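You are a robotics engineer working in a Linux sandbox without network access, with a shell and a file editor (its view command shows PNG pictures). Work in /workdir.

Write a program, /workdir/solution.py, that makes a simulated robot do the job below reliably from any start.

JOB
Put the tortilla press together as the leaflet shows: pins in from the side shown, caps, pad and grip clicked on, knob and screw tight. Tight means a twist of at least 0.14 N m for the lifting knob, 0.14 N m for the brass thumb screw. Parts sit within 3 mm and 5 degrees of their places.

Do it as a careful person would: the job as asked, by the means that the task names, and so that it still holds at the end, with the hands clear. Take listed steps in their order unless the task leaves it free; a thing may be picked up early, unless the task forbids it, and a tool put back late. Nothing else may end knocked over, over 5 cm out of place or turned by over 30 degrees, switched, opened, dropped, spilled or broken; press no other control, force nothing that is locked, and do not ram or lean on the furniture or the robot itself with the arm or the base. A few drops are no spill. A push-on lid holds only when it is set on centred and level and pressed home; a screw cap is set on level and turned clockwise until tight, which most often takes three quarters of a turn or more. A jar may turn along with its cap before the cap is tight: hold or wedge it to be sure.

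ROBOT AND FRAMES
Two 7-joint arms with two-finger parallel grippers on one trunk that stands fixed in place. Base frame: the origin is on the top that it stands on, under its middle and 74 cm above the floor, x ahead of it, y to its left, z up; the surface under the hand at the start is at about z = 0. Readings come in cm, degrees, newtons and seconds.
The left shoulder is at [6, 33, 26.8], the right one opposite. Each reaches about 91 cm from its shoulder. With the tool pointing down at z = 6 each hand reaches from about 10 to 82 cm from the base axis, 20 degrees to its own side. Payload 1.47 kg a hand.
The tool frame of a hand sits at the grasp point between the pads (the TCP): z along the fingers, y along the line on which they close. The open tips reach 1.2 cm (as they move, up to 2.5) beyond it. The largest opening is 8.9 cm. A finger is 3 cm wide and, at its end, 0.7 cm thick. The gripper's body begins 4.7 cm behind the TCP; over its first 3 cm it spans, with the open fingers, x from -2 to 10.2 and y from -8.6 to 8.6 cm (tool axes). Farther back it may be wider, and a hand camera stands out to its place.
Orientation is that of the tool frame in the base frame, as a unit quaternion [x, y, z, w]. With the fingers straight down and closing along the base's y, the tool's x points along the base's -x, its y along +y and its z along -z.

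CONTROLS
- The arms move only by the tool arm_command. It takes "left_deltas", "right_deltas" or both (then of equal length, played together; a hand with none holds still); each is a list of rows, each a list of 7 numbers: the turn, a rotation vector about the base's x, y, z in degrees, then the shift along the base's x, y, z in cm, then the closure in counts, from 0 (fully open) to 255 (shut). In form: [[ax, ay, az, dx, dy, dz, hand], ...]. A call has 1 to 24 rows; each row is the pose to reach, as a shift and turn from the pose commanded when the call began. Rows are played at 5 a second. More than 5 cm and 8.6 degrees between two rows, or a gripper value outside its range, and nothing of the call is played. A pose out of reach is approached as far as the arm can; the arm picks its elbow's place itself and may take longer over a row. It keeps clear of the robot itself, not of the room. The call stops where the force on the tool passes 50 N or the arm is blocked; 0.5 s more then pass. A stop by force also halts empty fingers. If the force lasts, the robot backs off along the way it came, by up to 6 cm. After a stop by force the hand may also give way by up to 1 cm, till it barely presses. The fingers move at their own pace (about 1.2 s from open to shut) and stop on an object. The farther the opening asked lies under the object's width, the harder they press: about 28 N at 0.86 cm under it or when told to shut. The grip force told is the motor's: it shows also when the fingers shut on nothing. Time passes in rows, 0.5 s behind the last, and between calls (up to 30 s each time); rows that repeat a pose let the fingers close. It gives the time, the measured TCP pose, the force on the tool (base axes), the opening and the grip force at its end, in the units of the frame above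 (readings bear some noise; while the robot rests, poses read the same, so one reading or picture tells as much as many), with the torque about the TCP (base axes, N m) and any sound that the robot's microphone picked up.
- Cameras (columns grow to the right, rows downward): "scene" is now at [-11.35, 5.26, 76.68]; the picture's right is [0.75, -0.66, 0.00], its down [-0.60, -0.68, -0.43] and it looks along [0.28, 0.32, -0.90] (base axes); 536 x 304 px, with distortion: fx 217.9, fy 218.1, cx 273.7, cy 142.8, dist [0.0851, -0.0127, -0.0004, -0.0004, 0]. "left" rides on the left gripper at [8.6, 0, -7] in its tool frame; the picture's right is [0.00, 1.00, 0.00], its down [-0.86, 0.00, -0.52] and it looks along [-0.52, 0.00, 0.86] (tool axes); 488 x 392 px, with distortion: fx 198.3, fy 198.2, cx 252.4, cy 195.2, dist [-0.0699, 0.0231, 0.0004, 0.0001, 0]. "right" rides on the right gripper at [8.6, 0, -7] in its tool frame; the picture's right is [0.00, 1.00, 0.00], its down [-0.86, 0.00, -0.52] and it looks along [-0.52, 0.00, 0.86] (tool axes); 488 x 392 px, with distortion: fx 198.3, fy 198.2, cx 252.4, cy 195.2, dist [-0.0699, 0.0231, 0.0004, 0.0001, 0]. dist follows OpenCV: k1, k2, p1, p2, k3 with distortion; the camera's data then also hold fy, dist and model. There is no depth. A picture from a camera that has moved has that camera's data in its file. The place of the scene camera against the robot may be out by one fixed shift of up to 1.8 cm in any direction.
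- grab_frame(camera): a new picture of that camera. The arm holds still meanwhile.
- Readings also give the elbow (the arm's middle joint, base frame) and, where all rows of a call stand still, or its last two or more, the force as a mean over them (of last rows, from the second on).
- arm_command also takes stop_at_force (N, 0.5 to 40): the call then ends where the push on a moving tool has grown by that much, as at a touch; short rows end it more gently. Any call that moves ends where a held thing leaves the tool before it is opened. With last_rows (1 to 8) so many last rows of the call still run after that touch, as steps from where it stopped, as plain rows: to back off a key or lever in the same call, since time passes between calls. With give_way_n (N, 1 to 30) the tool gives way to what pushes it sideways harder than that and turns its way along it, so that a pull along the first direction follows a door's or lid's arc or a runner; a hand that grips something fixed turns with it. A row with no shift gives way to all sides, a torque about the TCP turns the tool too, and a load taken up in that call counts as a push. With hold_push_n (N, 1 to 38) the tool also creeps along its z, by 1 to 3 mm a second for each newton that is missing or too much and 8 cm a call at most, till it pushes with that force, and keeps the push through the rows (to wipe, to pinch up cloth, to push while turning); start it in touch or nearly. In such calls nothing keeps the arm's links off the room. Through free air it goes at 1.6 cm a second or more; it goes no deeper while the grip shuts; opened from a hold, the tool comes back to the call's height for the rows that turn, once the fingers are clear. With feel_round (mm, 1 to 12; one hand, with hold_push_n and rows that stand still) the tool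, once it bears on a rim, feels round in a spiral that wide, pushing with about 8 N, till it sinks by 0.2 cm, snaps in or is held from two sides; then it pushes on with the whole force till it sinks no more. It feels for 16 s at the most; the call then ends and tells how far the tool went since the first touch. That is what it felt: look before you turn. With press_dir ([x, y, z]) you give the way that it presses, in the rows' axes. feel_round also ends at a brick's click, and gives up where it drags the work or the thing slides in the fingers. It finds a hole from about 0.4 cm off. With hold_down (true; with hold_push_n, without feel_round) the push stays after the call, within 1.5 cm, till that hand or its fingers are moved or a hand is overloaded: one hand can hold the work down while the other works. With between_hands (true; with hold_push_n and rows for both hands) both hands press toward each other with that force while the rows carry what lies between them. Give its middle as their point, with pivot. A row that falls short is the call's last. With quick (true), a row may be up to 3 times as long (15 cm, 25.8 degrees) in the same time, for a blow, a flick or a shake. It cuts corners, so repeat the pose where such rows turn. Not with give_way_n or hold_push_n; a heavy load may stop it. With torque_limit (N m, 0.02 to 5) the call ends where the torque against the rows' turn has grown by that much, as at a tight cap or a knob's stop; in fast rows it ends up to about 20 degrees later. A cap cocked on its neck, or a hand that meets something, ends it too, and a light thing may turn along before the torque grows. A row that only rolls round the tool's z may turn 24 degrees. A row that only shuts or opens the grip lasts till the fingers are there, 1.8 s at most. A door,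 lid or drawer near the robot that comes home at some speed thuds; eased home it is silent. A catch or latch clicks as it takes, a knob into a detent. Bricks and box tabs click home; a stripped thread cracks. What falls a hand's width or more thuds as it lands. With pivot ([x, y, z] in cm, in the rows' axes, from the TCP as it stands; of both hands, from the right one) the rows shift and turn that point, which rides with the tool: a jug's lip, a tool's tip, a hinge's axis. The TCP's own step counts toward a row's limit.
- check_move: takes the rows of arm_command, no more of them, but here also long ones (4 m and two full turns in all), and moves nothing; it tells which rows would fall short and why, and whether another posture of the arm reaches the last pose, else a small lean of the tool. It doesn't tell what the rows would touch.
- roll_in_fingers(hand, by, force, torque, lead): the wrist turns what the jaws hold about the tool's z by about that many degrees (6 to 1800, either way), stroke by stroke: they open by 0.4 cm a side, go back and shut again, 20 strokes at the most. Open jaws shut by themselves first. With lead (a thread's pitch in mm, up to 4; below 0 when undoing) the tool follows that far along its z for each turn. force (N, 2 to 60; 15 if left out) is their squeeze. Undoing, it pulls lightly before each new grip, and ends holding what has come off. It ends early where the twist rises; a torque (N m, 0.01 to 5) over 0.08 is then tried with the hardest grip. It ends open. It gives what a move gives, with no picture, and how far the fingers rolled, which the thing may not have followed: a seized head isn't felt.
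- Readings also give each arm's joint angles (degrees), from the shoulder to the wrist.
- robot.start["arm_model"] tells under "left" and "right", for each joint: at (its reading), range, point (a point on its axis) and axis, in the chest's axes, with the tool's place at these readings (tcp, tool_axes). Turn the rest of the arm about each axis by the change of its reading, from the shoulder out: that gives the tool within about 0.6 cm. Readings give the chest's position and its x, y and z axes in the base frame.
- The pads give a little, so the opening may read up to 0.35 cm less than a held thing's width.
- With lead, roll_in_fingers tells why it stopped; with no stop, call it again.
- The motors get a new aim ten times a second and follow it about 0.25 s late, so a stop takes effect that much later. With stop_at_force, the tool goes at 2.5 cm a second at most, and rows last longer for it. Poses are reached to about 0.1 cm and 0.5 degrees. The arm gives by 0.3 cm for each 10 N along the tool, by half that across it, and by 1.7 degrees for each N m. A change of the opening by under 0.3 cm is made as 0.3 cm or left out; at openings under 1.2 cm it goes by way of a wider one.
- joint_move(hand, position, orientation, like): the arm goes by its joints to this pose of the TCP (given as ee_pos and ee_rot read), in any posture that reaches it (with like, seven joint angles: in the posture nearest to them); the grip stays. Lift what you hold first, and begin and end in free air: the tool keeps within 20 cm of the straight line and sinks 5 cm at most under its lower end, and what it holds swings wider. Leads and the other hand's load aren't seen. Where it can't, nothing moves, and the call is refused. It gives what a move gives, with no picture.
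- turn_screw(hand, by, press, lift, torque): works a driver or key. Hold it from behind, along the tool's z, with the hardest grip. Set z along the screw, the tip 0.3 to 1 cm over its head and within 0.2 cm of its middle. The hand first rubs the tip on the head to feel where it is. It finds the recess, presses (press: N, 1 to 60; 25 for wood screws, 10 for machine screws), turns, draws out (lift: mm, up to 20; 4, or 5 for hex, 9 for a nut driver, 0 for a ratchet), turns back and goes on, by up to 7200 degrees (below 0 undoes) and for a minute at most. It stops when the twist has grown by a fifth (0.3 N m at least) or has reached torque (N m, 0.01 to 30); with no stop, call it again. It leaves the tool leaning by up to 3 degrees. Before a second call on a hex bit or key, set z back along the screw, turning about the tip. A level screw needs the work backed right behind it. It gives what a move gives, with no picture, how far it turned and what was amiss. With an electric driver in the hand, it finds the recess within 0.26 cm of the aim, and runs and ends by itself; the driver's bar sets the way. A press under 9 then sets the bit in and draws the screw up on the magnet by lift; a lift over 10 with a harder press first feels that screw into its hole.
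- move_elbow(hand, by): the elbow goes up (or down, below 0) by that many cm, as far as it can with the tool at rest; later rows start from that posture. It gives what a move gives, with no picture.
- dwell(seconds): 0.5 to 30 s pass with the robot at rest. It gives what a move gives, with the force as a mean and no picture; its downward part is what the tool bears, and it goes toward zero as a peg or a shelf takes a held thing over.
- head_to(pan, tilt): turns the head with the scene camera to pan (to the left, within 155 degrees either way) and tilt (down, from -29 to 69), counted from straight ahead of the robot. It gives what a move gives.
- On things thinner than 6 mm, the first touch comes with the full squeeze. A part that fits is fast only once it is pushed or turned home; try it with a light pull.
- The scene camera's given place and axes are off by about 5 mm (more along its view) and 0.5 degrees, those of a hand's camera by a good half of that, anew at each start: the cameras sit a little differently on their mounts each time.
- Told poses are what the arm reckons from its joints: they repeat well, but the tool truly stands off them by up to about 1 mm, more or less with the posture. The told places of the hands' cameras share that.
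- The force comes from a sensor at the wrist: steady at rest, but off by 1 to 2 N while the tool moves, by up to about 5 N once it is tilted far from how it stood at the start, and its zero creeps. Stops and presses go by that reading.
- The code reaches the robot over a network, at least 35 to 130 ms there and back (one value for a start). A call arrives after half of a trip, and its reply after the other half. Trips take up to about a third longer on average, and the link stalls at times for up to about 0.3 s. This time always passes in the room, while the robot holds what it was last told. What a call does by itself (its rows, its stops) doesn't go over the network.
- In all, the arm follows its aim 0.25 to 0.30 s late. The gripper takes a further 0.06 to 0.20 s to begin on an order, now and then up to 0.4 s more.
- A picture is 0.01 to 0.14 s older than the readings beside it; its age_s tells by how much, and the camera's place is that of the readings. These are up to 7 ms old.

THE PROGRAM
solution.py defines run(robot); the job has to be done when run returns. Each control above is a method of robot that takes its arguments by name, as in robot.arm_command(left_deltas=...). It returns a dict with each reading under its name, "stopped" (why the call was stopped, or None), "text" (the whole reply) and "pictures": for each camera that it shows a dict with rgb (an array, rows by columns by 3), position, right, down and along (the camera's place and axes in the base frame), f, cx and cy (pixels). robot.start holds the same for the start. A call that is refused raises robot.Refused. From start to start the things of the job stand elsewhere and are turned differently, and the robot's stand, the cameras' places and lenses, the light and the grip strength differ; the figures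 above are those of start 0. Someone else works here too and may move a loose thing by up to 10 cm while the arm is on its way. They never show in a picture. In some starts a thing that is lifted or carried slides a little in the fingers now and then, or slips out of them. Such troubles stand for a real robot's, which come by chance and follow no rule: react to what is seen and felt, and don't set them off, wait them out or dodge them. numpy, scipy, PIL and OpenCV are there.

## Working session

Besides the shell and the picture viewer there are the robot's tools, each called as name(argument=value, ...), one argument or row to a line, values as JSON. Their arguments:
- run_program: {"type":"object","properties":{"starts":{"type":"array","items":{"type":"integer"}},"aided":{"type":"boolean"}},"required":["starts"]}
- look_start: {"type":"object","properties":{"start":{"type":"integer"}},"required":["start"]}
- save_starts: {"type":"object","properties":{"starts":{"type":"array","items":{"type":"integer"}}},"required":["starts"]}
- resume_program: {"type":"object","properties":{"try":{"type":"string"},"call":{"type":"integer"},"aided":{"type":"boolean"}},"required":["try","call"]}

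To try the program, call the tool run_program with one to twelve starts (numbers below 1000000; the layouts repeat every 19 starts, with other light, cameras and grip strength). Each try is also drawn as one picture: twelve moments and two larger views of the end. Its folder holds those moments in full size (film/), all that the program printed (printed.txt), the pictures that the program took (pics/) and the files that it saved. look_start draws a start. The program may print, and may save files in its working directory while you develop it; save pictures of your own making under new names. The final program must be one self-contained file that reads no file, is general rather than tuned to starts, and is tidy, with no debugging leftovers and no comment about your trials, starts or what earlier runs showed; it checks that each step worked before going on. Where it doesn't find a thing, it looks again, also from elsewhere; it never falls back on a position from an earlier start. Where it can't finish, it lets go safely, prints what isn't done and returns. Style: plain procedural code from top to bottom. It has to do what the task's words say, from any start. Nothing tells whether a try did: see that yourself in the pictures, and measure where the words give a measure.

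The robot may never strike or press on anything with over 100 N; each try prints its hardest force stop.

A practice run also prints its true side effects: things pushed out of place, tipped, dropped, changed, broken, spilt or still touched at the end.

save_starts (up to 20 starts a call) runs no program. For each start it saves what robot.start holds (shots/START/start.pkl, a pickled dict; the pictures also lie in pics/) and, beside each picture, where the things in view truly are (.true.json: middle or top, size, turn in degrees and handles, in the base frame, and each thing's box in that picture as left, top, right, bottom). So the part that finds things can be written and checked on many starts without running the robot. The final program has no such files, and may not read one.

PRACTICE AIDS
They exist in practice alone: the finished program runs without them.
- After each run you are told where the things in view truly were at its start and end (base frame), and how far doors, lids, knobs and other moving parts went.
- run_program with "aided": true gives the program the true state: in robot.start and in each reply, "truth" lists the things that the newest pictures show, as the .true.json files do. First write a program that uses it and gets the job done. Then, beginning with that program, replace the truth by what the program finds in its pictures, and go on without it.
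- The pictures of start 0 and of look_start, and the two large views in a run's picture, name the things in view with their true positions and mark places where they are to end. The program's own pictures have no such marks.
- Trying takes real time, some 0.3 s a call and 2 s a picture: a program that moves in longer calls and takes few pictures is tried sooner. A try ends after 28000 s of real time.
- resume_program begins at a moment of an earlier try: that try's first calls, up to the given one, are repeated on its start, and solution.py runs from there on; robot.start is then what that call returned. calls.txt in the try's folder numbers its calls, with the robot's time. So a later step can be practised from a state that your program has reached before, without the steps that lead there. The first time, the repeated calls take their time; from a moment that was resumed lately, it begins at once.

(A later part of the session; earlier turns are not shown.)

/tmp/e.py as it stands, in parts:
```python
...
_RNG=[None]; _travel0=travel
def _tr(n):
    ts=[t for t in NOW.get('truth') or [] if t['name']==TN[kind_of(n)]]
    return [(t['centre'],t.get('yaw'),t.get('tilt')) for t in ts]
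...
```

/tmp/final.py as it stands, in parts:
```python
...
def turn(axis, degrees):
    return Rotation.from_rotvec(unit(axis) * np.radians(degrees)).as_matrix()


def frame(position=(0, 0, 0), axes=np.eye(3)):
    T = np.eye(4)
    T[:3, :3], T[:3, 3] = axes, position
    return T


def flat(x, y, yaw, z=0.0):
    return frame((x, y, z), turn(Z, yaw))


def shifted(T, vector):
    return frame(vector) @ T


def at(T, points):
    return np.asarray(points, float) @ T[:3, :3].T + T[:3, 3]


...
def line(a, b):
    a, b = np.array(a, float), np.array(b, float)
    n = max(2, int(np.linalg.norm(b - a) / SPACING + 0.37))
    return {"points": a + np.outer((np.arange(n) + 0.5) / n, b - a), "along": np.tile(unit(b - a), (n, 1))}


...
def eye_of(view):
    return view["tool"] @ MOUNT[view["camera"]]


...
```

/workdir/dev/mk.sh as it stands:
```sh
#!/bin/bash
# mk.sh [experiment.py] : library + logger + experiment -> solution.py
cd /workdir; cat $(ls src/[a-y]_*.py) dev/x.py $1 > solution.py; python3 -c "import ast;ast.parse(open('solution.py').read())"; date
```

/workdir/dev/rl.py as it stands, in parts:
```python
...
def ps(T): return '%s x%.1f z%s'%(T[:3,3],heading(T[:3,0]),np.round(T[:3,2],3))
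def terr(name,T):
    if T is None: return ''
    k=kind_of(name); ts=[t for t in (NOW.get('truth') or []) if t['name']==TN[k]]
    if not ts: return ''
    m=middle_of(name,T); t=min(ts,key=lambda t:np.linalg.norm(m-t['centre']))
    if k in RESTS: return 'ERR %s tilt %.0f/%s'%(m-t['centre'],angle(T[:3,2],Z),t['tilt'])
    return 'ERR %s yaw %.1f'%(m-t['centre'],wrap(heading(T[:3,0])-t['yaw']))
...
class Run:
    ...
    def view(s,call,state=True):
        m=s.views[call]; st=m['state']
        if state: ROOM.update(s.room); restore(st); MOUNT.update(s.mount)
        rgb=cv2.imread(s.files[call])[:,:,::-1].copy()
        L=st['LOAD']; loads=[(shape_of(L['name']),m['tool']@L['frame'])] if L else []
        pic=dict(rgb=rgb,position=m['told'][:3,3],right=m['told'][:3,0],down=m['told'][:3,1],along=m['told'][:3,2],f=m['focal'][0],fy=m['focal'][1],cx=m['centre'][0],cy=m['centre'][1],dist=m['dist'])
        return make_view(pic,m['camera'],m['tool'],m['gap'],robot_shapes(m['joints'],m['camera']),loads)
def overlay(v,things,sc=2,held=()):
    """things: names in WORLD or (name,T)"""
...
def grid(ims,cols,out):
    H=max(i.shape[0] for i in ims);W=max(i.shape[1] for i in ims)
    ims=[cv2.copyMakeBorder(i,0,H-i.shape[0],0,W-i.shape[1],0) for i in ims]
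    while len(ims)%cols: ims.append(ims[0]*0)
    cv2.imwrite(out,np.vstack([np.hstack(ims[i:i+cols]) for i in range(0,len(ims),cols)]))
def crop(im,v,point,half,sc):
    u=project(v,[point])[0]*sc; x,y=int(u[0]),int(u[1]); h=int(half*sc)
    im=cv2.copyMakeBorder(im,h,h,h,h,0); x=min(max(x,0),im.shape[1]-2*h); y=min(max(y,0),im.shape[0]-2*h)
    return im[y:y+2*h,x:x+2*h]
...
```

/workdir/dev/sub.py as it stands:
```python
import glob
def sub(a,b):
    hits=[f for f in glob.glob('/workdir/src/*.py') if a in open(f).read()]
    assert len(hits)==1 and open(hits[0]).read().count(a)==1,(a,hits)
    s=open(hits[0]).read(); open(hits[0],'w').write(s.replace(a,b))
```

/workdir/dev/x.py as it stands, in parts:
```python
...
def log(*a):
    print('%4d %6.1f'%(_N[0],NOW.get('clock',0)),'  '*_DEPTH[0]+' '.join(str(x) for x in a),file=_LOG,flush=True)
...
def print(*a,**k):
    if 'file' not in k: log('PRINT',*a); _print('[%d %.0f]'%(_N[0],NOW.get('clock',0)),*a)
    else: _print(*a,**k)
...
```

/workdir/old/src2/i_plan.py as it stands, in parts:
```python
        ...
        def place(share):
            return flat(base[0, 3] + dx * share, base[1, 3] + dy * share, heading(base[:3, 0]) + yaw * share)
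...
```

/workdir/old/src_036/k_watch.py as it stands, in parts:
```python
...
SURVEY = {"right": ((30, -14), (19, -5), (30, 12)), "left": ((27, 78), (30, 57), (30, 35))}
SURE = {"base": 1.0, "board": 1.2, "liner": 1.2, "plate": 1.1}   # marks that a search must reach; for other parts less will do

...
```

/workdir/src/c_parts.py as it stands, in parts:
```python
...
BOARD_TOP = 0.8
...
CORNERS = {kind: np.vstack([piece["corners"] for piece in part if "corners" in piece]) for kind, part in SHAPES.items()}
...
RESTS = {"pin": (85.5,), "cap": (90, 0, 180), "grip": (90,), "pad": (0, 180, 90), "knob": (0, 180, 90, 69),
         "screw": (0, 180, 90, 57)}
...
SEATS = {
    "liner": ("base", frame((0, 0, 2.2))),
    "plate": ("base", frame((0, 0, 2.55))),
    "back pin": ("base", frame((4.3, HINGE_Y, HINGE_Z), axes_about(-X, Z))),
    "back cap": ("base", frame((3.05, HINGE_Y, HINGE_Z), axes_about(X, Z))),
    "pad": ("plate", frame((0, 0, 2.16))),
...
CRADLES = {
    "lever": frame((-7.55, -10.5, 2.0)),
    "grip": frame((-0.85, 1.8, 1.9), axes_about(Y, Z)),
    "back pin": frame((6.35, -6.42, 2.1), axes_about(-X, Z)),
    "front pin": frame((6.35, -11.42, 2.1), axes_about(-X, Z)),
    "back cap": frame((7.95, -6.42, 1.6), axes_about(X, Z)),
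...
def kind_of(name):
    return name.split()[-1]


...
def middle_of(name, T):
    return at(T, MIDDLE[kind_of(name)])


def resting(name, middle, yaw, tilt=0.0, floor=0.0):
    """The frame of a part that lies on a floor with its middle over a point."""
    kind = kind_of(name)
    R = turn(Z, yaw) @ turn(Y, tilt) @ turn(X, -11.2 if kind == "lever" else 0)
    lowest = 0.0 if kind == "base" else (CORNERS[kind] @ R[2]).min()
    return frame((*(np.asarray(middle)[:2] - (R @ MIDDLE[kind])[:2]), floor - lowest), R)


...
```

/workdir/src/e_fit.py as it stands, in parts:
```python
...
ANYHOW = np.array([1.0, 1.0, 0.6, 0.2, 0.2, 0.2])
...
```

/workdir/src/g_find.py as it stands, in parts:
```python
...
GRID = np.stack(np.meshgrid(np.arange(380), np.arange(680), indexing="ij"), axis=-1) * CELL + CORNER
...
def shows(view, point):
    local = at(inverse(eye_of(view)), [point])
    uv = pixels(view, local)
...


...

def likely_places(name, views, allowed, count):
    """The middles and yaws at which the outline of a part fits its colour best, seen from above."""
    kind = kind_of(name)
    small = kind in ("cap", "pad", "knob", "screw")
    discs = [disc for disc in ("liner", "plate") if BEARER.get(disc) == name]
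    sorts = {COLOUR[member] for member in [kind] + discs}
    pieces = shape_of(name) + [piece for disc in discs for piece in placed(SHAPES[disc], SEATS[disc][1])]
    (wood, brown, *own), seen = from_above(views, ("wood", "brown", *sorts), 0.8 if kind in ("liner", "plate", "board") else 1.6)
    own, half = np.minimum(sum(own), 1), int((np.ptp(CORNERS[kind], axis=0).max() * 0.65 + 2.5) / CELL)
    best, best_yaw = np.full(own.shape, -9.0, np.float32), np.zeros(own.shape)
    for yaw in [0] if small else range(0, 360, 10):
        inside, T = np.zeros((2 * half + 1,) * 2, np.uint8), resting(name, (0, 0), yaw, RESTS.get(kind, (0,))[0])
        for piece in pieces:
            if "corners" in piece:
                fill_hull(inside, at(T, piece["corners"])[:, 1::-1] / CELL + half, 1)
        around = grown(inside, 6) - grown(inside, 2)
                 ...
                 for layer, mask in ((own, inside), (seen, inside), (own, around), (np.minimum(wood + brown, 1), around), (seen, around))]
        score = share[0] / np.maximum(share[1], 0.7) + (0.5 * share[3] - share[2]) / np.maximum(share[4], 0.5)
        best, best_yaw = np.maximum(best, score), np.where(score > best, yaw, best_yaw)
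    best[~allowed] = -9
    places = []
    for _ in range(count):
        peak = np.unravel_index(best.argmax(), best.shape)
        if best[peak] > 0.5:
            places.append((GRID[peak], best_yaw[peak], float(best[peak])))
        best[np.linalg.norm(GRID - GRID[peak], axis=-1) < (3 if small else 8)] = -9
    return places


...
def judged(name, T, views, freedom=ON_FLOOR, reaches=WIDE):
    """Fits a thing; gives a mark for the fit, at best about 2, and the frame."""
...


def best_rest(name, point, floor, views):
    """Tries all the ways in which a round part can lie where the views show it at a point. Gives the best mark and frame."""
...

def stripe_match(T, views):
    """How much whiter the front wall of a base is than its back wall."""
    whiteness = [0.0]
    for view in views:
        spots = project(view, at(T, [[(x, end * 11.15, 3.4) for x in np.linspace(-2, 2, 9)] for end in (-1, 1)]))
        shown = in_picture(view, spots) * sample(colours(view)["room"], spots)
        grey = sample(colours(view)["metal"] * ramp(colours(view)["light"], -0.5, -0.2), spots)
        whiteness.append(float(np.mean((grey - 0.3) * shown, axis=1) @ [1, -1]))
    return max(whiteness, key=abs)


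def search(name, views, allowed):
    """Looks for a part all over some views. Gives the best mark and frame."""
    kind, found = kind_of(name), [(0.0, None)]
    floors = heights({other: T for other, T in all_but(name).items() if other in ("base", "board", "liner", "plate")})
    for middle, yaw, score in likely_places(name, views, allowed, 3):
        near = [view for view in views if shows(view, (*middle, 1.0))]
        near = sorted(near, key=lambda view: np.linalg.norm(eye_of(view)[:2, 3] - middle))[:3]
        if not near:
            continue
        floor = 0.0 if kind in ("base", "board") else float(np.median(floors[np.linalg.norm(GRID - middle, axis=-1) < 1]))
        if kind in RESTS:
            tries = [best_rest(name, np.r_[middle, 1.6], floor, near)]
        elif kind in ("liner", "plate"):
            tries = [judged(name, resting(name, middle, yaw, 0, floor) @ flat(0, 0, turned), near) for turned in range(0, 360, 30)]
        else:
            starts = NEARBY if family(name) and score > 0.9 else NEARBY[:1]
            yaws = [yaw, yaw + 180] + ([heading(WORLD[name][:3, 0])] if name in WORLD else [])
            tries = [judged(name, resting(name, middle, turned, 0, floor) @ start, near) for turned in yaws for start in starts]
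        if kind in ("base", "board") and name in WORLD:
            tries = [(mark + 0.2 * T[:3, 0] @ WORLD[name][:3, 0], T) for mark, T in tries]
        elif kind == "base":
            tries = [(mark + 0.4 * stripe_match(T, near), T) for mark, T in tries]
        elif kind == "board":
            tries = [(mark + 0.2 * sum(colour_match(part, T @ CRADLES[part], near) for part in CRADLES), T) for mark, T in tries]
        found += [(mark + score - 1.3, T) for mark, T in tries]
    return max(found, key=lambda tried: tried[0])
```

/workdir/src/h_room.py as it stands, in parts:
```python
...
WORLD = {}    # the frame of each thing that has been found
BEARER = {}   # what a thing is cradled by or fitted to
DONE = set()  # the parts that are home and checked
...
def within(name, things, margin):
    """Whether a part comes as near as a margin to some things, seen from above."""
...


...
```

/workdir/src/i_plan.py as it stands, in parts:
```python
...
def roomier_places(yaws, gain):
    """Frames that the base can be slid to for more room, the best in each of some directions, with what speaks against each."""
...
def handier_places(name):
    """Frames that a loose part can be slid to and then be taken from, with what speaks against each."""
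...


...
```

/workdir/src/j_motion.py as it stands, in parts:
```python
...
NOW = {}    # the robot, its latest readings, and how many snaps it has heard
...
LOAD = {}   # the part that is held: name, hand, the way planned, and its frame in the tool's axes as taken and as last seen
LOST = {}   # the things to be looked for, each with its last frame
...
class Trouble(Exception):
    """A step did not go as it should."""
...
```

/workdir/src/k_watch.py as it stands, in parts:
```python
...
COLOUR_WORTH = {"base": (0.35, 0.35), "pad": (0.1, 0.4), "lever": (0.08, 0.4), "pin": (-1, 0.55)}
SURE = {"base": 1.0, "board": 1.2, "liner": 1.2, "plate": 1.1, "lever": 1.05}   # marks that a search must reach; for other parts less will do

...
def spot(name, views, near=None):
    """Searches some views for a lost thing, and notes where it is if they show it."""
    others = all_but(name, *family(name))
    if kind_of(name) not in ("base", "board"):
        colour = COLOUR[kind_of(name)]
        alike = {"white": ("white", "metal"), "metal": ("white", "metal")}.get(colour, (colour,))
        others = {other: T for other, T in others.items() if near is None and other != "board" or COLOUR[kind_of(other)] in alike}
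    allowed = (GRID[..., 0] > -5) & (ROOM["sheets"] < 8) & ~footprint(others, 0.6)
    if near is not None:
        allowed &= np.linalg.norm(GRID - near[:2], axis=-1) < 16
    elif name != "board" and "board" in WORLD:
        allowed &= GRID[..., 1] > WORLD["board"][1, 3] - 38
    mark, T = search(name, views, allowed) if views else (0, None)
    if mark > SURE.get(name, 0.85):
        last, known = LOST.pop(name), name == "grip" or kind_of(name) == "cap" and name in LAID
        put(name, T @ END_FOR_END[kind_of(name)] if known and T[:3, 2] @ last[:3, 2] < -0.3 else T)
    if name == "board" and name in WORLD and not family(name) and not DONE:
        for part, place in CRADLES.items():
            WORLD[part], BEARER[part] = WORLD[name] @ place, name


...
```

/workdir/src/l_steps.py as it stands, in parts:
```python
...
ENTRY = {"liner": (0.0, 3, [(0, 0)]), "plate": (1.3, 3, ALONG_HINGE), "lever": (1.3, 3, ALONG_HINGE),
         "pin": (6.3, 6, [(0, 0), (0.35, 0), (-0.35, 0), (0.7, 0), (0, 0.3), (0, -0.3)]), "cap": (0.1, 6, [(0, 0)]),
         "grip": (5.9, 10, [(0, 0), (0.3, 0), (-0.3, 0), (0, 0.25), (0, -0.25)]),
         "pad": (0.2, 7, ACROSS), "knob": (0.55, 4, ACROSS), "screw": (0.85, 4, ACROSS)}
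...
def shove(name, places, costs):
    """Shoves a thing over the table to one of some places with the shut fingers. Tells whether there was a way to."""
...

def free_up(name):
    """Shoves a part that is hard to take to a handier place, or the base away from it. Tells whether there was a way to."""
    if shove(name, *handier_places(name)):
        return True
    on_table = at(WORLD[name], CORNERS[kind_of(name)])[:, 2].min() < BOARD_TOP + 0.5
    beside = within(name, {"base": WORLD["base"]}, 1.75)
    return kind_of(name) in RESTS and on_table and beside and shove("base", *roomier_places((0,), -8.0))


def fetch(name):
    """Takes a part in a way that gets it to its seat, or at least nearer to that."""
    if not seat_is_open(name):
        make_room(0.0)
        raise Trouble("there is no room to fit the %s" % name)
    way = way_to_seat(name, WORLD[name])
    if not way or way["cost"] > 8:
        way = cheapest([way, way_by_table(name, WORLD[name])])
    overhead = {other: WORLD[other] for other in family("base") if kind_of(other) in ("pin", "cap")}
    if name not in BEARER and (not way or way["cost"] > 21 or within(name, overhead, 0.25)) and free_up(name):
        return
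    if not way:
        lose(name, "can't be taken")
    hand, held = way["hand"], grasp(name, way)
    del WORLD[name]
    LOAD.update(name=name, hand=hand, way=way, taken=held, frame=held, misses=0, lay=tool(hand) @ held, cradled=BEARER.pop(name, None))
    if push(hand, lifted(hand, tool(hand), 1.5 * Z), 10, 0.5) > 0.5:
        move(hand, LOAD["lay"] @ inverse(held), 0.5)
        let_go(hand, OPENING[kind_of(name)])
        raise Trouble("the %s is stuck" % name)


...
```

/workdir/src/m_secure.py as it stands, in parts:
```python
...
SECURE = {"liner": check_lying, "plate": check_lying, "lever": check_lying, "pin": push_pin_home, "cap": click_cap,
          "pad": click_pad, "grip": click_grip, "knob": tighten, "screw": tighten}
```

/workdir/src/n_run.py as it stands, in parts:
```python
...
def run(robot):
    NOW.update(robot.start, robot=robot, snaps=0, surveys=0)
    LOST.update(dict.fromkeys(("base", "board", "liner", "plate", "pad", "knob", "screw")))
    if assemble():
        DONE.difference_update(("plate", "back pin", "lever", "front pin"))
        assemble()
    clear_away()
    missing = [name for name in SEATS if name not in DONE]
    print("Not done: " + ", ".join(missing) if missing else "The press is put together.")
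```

View /workdir/v/a.png

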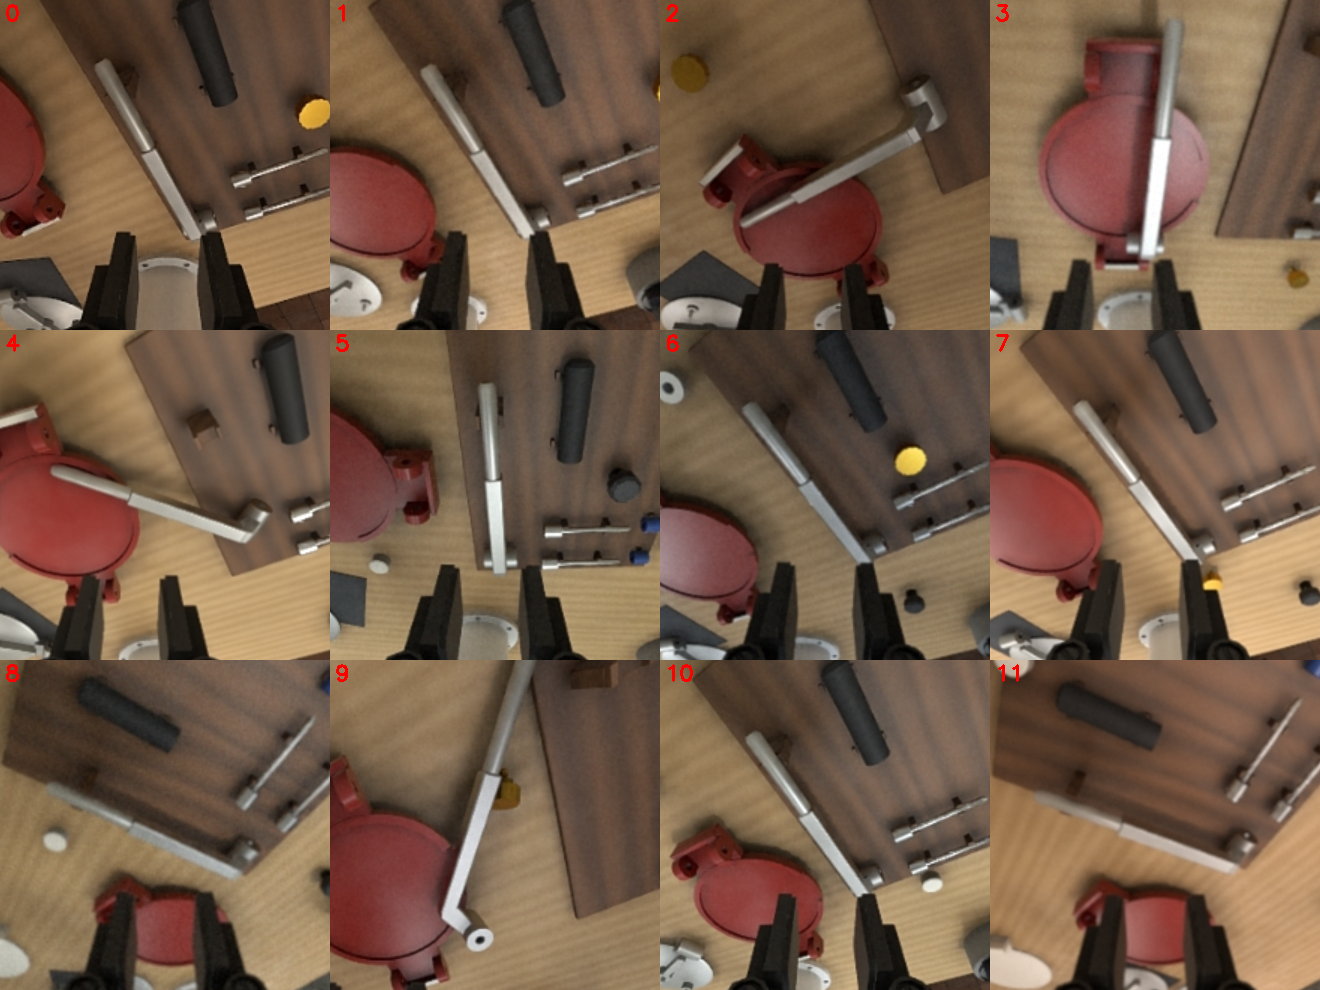

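```bash
cd /workdir && cat > /tmp/ed2.py <<'EOF'
exec(open('/workdir/dev/sub.py').read())
sub('''def likely_places(name, views, allowed, count):
    """The middles and yaws at which the outline of a part fits its colour best, seen from above."""''','''def likely_places(name, views, allowed, height, count):
    """The middles and yaws at which the outline of a part fits its colour best, seen from above at some height."""''')
sub('''("wood", "brown", *sorts), 0.8 if kind in ("liner", "plate", "board") else 1.6)''','''("wood", "brown", *sorts), height)''')
sub('''            places.append((GRID[peak], best_yaw[peak], float(best[peak])))''','''            places.append((np.r_[GRID[peak], height], best_yaw[peak], float(best[peak])))''')
sub('''    for middle, yaw, score in likely_places(name, views, allowed, 3):
        near = [view for view in views if shows(view, (*middle, 1.0))]
        near = sorted(near, key=lambda view: np.linalg.norm(eye_of(view)[:2, 3] - middle))[:3]
        if not near:
            continue
        floor = 0.0 if kind in ("base", "board") else float(np.median(floors[np.linalg.norm(GRID - middle, axis=-1) < 1]))
        if kind in RESTS:
            tries = [best_rest(name, np.r_[middle, 1.6], floor, near)]
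''','''    levels = {"liner": (0.8,), "plate": (0.8,), "board": (0.8,), "lever": (1.2, 3.2, 5.2, 7.2)}.get(kind, (1.6,))
    places = [place for height in levels for place in likely_places(name, views, allowed, height, 3)]
    for middle, yaw, score in sorted(places, key=lambda place: -place[2])[:4]:
        near = [view for view in views if shows(view, middle)]
        near = sorted(near, key=lambda view: np.linalg.norm(eye_of(view)[:2, 3] - middle[:2]))[:3]
        if not near:
            continue
        floor = 0.0 if kind in ("base", "board") else float(np.median(floors[np.linalg.norm(GRID - middle[:2], axis=-1) < 1]))
        if kind in RESTS:
            tries = [best_rest(name, middle, floor, near)]
        elif kind == "lever":
            tries = [best_fall(middle, yaw, near)]
''')
sub('''def stripe_match(T, views):''','''def best_fall(middle, yaw, views):
    """Tries the ways in which the lever can lie, upright or not, with its arm along a line. Gives the best mark and frame."""
    arm = frame(-at(flat(0, 0, 0), (0, 10.0, 3.25)))
    starts = [flat(*middle[:2], yaw + turned, middle[2]) @ frame(axes=turn(Y, roll)) @ arm for turned in (0, 180) for roll in (0, 45, -45, 90, -90)]
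    found = sorted((judged("lever", T, views, ANYHOW) for T in starts), key=lambda tried: -tried[0])
    found += [judged("lever", T @ frame(Y * along), views, ANYHOW) for _, T in found[:2] for along in (-2, -1, 0, 1, 2)]
    return max(found, key=lambda tried: tried[0])


def stripe_match(T, views):''')
EOF
python3 /tmp/ed2.py; cat > dev/t_lev2.py <<'EOF'
exec(open('/workdir/dev/rl.py').read())
from multiprocessing import Pool
def one(s):
    R=Run('062_start%d'%s)
    inj=[int(l.split()[0]) for l in open(R.dir+'/log.txt') if 'INJECT' in l][0]
    cs=[c for c in sorted(R.views) if c>inj][:3]
    vs=[R.view(c) for c in cs]; t0=time.process_time(); out=[]
    _s=globals()['search']; _l=globals()['likely_places']; _b=globals()['best_fall']
    def search(*a):
        r=_s(*a); out.append('mark %.2f %s %s'%(r[0],r[1] is not None and ps(r[1]),terr('lever',r[1]))); res.append(r[1]); return r
    def best_fall(*a):
        r=_b(*a); out.append('(h%.0f %.2f)'%(a[0][2],r[0])); return r
    def likely_places(*a):
        r=_l(*a); out.append('%.2f'%(r[0][2] if r else 0)); return r
    res=[]; globals().update(search=search,likely_places=likely_places,best_fall=best_fall)
    spot('lever',vs,middle_of('lever',LOST['lever']))
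    globals().update(search=_s,likely_places=_l,best_fall=_b)
    v=vs[0]; t=[t for t in NOW['truth'] if t['name']=='press lever']
    im=crop(overlay(v,[('lever',res[0])] if res[0] is not None else [],1.5),v,t[0]['centre'],110,1.5).copy()
    return '%d %s cpu %.0f'%(s,' '.join(out),time.process_time()-t0),im
with Pool(6) as p: rs=p.map(one,range(12))
print('\n'.join(r[0] for r in rs)); grid([r[1] for r in rs],4,'/workdir/v/a.png')
EOF
nproc; OMP_NUM_THREADS=1 python3 dev/t_lev2.py
```

```text
2
0 0.72 0.72 0.99 0.79 (h5 1.53) (h5 1.00) (h7 1.26) (h7 0.69) mark 1.22 [15.95 23.04  1.84] x-96.0 z[-0.01 -0.01  1.  ] ERR [ 0.02  0.07 -0.05] yaw 0.0 cpu 15
1 0.72 0.72 1.00 0.83 (h5 1.50) (h7 0.79) (h5 0.97) (h1 0.78) mark 1.20 [19.71 11.42  1.97] x-93.2 z[-0. -0.  1.] ERR [ 0.02 -0.01 -0.05] yaw -0.2 cpu 16
2 0.62 0.69 0.80 0.67 (h5 1.49) (h5 1.01) (h3 1.05) (h7 0.42) mark 0.99 [34.18 14.13  1.97] x5.8 z[-0.05  0.1   0.99] ERR [ 0.13 -0.    0.13] yaw -1.2 cpu 16
3 0.58 0.59 0.67 0.68 (h7 0.90) (h5 0.41) (h7 0.36) (h7 1.05) mark 0.35 [17.26 31.43  5.31] x-87.9 z[0.09 0.46 0.88] ERR [-7.84 -0.65  1.46] yaw 5.1 cpu 14
4 0.76 0.90 0.88 0.77 (h3 1.39) (h5 1.49) (h5 1.08) (h3 1.06) mark 1.07 [27.96 10.7   1.99] x-47.9 z[0.08 0.07 0.99] ERR [ 0.08 -0.05  0.09] yaw 0.1 cpu 15
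5 0.75 0.74 1.03 0.81 (h5 1.55) (h5 0.93) (h7 0.76) (h1 0.81) mark 1.29 [25.41 29.93  2.08] x-86.7 z[-0.   -0.02  1.  ] ERR [-0.08  0.03  0.17] yaw 0.3 cpu 16
6 0.71 0.71 1.07 0.79 (h5 1.44) (h5 1.00) (h7 0.93) (h1 0.67) mark 1.20 [25.97 11.46  1.82] x-88.4 z[-0.01 -0.    1.  ] ERR [-0.01  0.01 -0.09] yaw -0.4 cpu 20
7 0.70 0.69 1.04 0.76 (h5 1.40) (h5 1.03) (h7 0.64) (h7 0.63) mark 1.14 [23.53 21.36  1.77] x-89.4 z[-0.01 -0.01  1.  ] ERR [ 0.05  0.04 -0.11] yaw -0.4 cpu 18
8 0.83 0.78 1.06 0.87 (h5 1.49) (h7 0.86) (h5 0.98) (h1 1.04) mark 1.25 [23.61  1.69  1.76] x-90.1 z[-0.01 -0.02  1.  ] ERR [ 0.02  0.15 -0.09] yaw -0.1 cpu 20
9 0.70 0.83 0.66 0.74 (h3 1.19) (h7 0.40) (h1 1.29) (h5 0.52) mark 0.72 [26.6   4.41  3.09] x-104.2 z[0.66 0.75 0.09] ERR [-0.07 -0.15  0.39] yaw -29.2 cpu 18
10 0.69 0.71 1.05 0.76 (h5 1.47) (h5 1.03) (h7 0.63) (h7 0.64) mark 1.21 [23.53 11.62  1.92] x-90.0 z[-0.01 -0.01  1.  ] ERR [-0.05  0.1   0.  ] yaw -0.0 cpu 19
11 0.77 0.91 1.00 0.96 (h5 1.46) (h7 1.02) (h3 1.08) (h5 0.91) mark 1.16 [25.75  1.73  1.55] x-84.8 z[-0.01 -0.01  1.  ] ERR [-0.07  0.05 -0.27] yaw -0.8 cpu 20
```

```bash
cd /workdir && cat > /tmp/ed3.py <<'EOF'
exec(open('/workdir/dev/sub.py').read())
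sub('''    arm = frame(-at(flat(0, 0, 0), (0, 10.0, 3.25)))
    starts = [flat(*middle[:2], yaw + turned, middle[2]) @ frame(axes=turn(Y, roll)) @ arm for turned in (0, 180) for roll in (0, 45, -45, 90, -90)]
''','''    starts = [frame(middle, turn(Z, yaw + turned) @ turn(Y, roll)) @ frame((0, -10, -3.25)) for turned in (0, 180) for roll in (0, 45, -45, 90, -90)]
''')
sub('''    levels = {"liner": (0.8,), "plate": (0.8,), "board": (0.8,), "lever": (1.2, 3.2, 5.2, 7.2)}.get(kind, (1.6,))
''','''    levels = {"liner": (0.8,), "plate": (0.8,), "board": (0.8,), "lever": (1.2, 3.2, 5.2, 7.2)}.get(kind, (1.6,))
    if name in CRADLES and "board" in WORLD:
        found.append(judged(name, WORLD["board"] @ CRADLES[name], views, ANYHOW))
''')
sub('''            tries = [judged(name, resting(name, middle, yaw, 0, floor) @ flat(0, 0, turned), near) for turned in range(0, 360, 30)]
''','''            tries = [judged(name, resting(name, middle, yaw, 0, floor) @ flat(0, 0, turned), near) for turned in range(0, 360, 30)]
            best = sorted(tries, key=lambda tried: -tried[0])[:3 * (len(near) > 1)]
            tries += [(mark - 0.15, T) for mark, T in (judged(name, T, near, ANYHOW) for _, T in best)]
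''')
sub('''SURE = {"base": 1.0, "board": 1.2, "liner": 1.2, "plate": 1.1, "lever": 1.05}''','''SURE = {"base": 1.0, "board": 1.2, "liner": 1.2, "plate": 1.1}''')
sub('''    if mark > SURE.get(name, 0.85):''','''    if mark > SURE.get(name, 0.85) - 0.07 * np.clip(NOW["troubles"] - 1, 0, 5):''')
sub('''    allowed = (GRID[..., 0] > -5)''','''    if near is not None and NOW["troubles"] > 1:
        others = {other: T for other, T in others.items() if other not in ("liner", "plate") or other not in DONE}
    allowed = (GRID[..., 0] > -5)''')
sub('''    """Shoves a part that is hard to take to a handier place, or the base away from it. Tells whether there was a way to."""
    if shove(name, *handier_places(name)):
        return True
    on_table = at(WORLD[name], CORNERS[kind_of(name)])[:, 2].min() < BOARD_TOP + 0.5
    beside = within(name, {"base": WORLD["base"]}, 1.75)
    return kind_of(name) in RESTS and on_table and beside and shove("base", *roomier_places((0,), -8.0))
''','''    """Shoves the base away from a part that is hard to take, or the part to a handier place. Tells whether there was a way to."""
    remedies = [lambda: shove(name, *handier_places(name))]
    if on_table(name) and within(name, {"base": WORLD["base"]}, 2.5):
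        remedies.insert(NOW["shoves"] % 2, lambda: shove("base", *roomier_places((0,), -8.0)))
        NOW["shoves"] += 1
    return any(remedy() for remedy in remedies)
''')
sub('''def free_up(name):''','''def on_table(name):
    """Whether a round part lies low enough for the press to overhang it."""
    return kind_of(name) in RESTS and at(WORLD[name], CORNERS[kind_of(name)])[:, 2].min() < BOARD_TOP + 0.5


def free_up(name):''')
sub('''if kind_of(other) in ("pin", "cap")}
    if name not in BEARER and (not way or way["cost"] > 21 or within(name, overhead, 0.25)) and free_up(name):''','''if kind_of(other) in ("liner", "pin", "cap")}
    if name not in BEARER and (not way or way["cost"] > 21 or on_table(name) and within(name, overhead, 0.25)) and free_up(name):''')
sub('snaps=0, surveys=0)','snaps=0, surveys=0, shoves=0)')
EOF
python3 /tmp/ed3.py; cat > dev/e73.py <<'EOF'
_DROP=dict.fromkeys(SEATS,1); _SHARES=(0,.2,.4,.55,.7,.85,1.0); _SEED=1
_DEP={'liner':(),'plate':None,'back pin':('back cap',),'lever':None,'front pin':('front cap',)}
def _STOP(name):
    if name in _SKIPPED: DONE.add(name); raise Trouble('skipped')
    if NOW['troubles']>6 and not LOAD:
        print('GIVE UP',name)
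        if _DEP.get(name,()) is None: return True
        for n in (name,)+_DEP.get(name,()):
            LOST.pop(n,None); _GONE.append(n)
        for n in _GONE: SEATS.pop(n,None)
        raise Trouble('skipped')
    return 'grip' in BEARER and BEARER['grip']=='lever'
_SKIPPED=[]; _GONE=[]
def _loose(name): SEATS[name]=('plate',shifted(SEATS[name][1],Z*ENTRY[name][0]))
SECURE['knob']=SECURE['screw']=_loose
_st=start_thread
def start_thread(free):
    r=_st(free); log('thread',r,'free %.1f'%free)
    if not r: print('thread missed',LOAD['name'])
    return r
EOF
sed -i "s/^def _tr(n):/def _tr0(n):/" dev/drop.py; cat dev/e73.py dev/drop.py > /tmp/e.py; dev/mk.sh /tmp/e.py; sed -i 's/^NOW\[.troubles.\]=2/NOW["troubles"]=2/' dev/t_136.py; OMP_NUM_THREADS=1 timeout 500 python3 dev/t_search.py 2>&1 | tail -15; cat dev/t_search.py | head -40
```

```text
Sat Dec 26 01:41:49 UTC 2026
"""Offline: repeats the logged searches for round parts, old and changed."""
exec(open('/workdir/dev/rl.py').read())
import re
LEANS.update(screw=(160,),knob=(160,))
for r in sys.argv[1:]:
    R=Run(r); lines=open(R.dir+'/log.txt').read().split('\n'); cs=sorted(R.views)
    for l in lines:
        m=re.match(r'\s*(\d+) +[\d.]+ +search (.*) mark ([\d.]+) (.*)',l)
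        if not m or kind_of(m[2]) not in ('screw','knob'): continue
        c,name=int(m[1]),m[2]; prev=[x for x in cs if x<=c]
        far=R.views[prev[-1]]['tool'][2,3]>30
        use=prev[-6:] if far else prev[-3:]
        views=[R.view(x) for x in use]
        truth=[t for x in use for t in R.views[x]['state']['NOW']['truth']]
        if c<45 and far:
            st=[s for s in R.states if s[0]>=c][0][2]; restore(st); MOUNT.update(R.mount); WORLD.pop(name,None)
        NOW['truth']=truth
        near=None if far else middle_of(name,LOST[name])
        LOST[name]=LOST.get(name); WORLD.pop(name,None)
        _s=search; got=[]
        def search(*a):
            got.append(_s(*a)); return got[-1]
        t0=time.time(); spot(name,views,near); search=_s
        mk,T=got[-1]
        print(r[4:],c,name,'far' if far else 'near','%.2f'%mk,terr(name,T),'| old',m[3],m[4][m[4].find('ERR'):].split('cpu')[0],flush=True)
```

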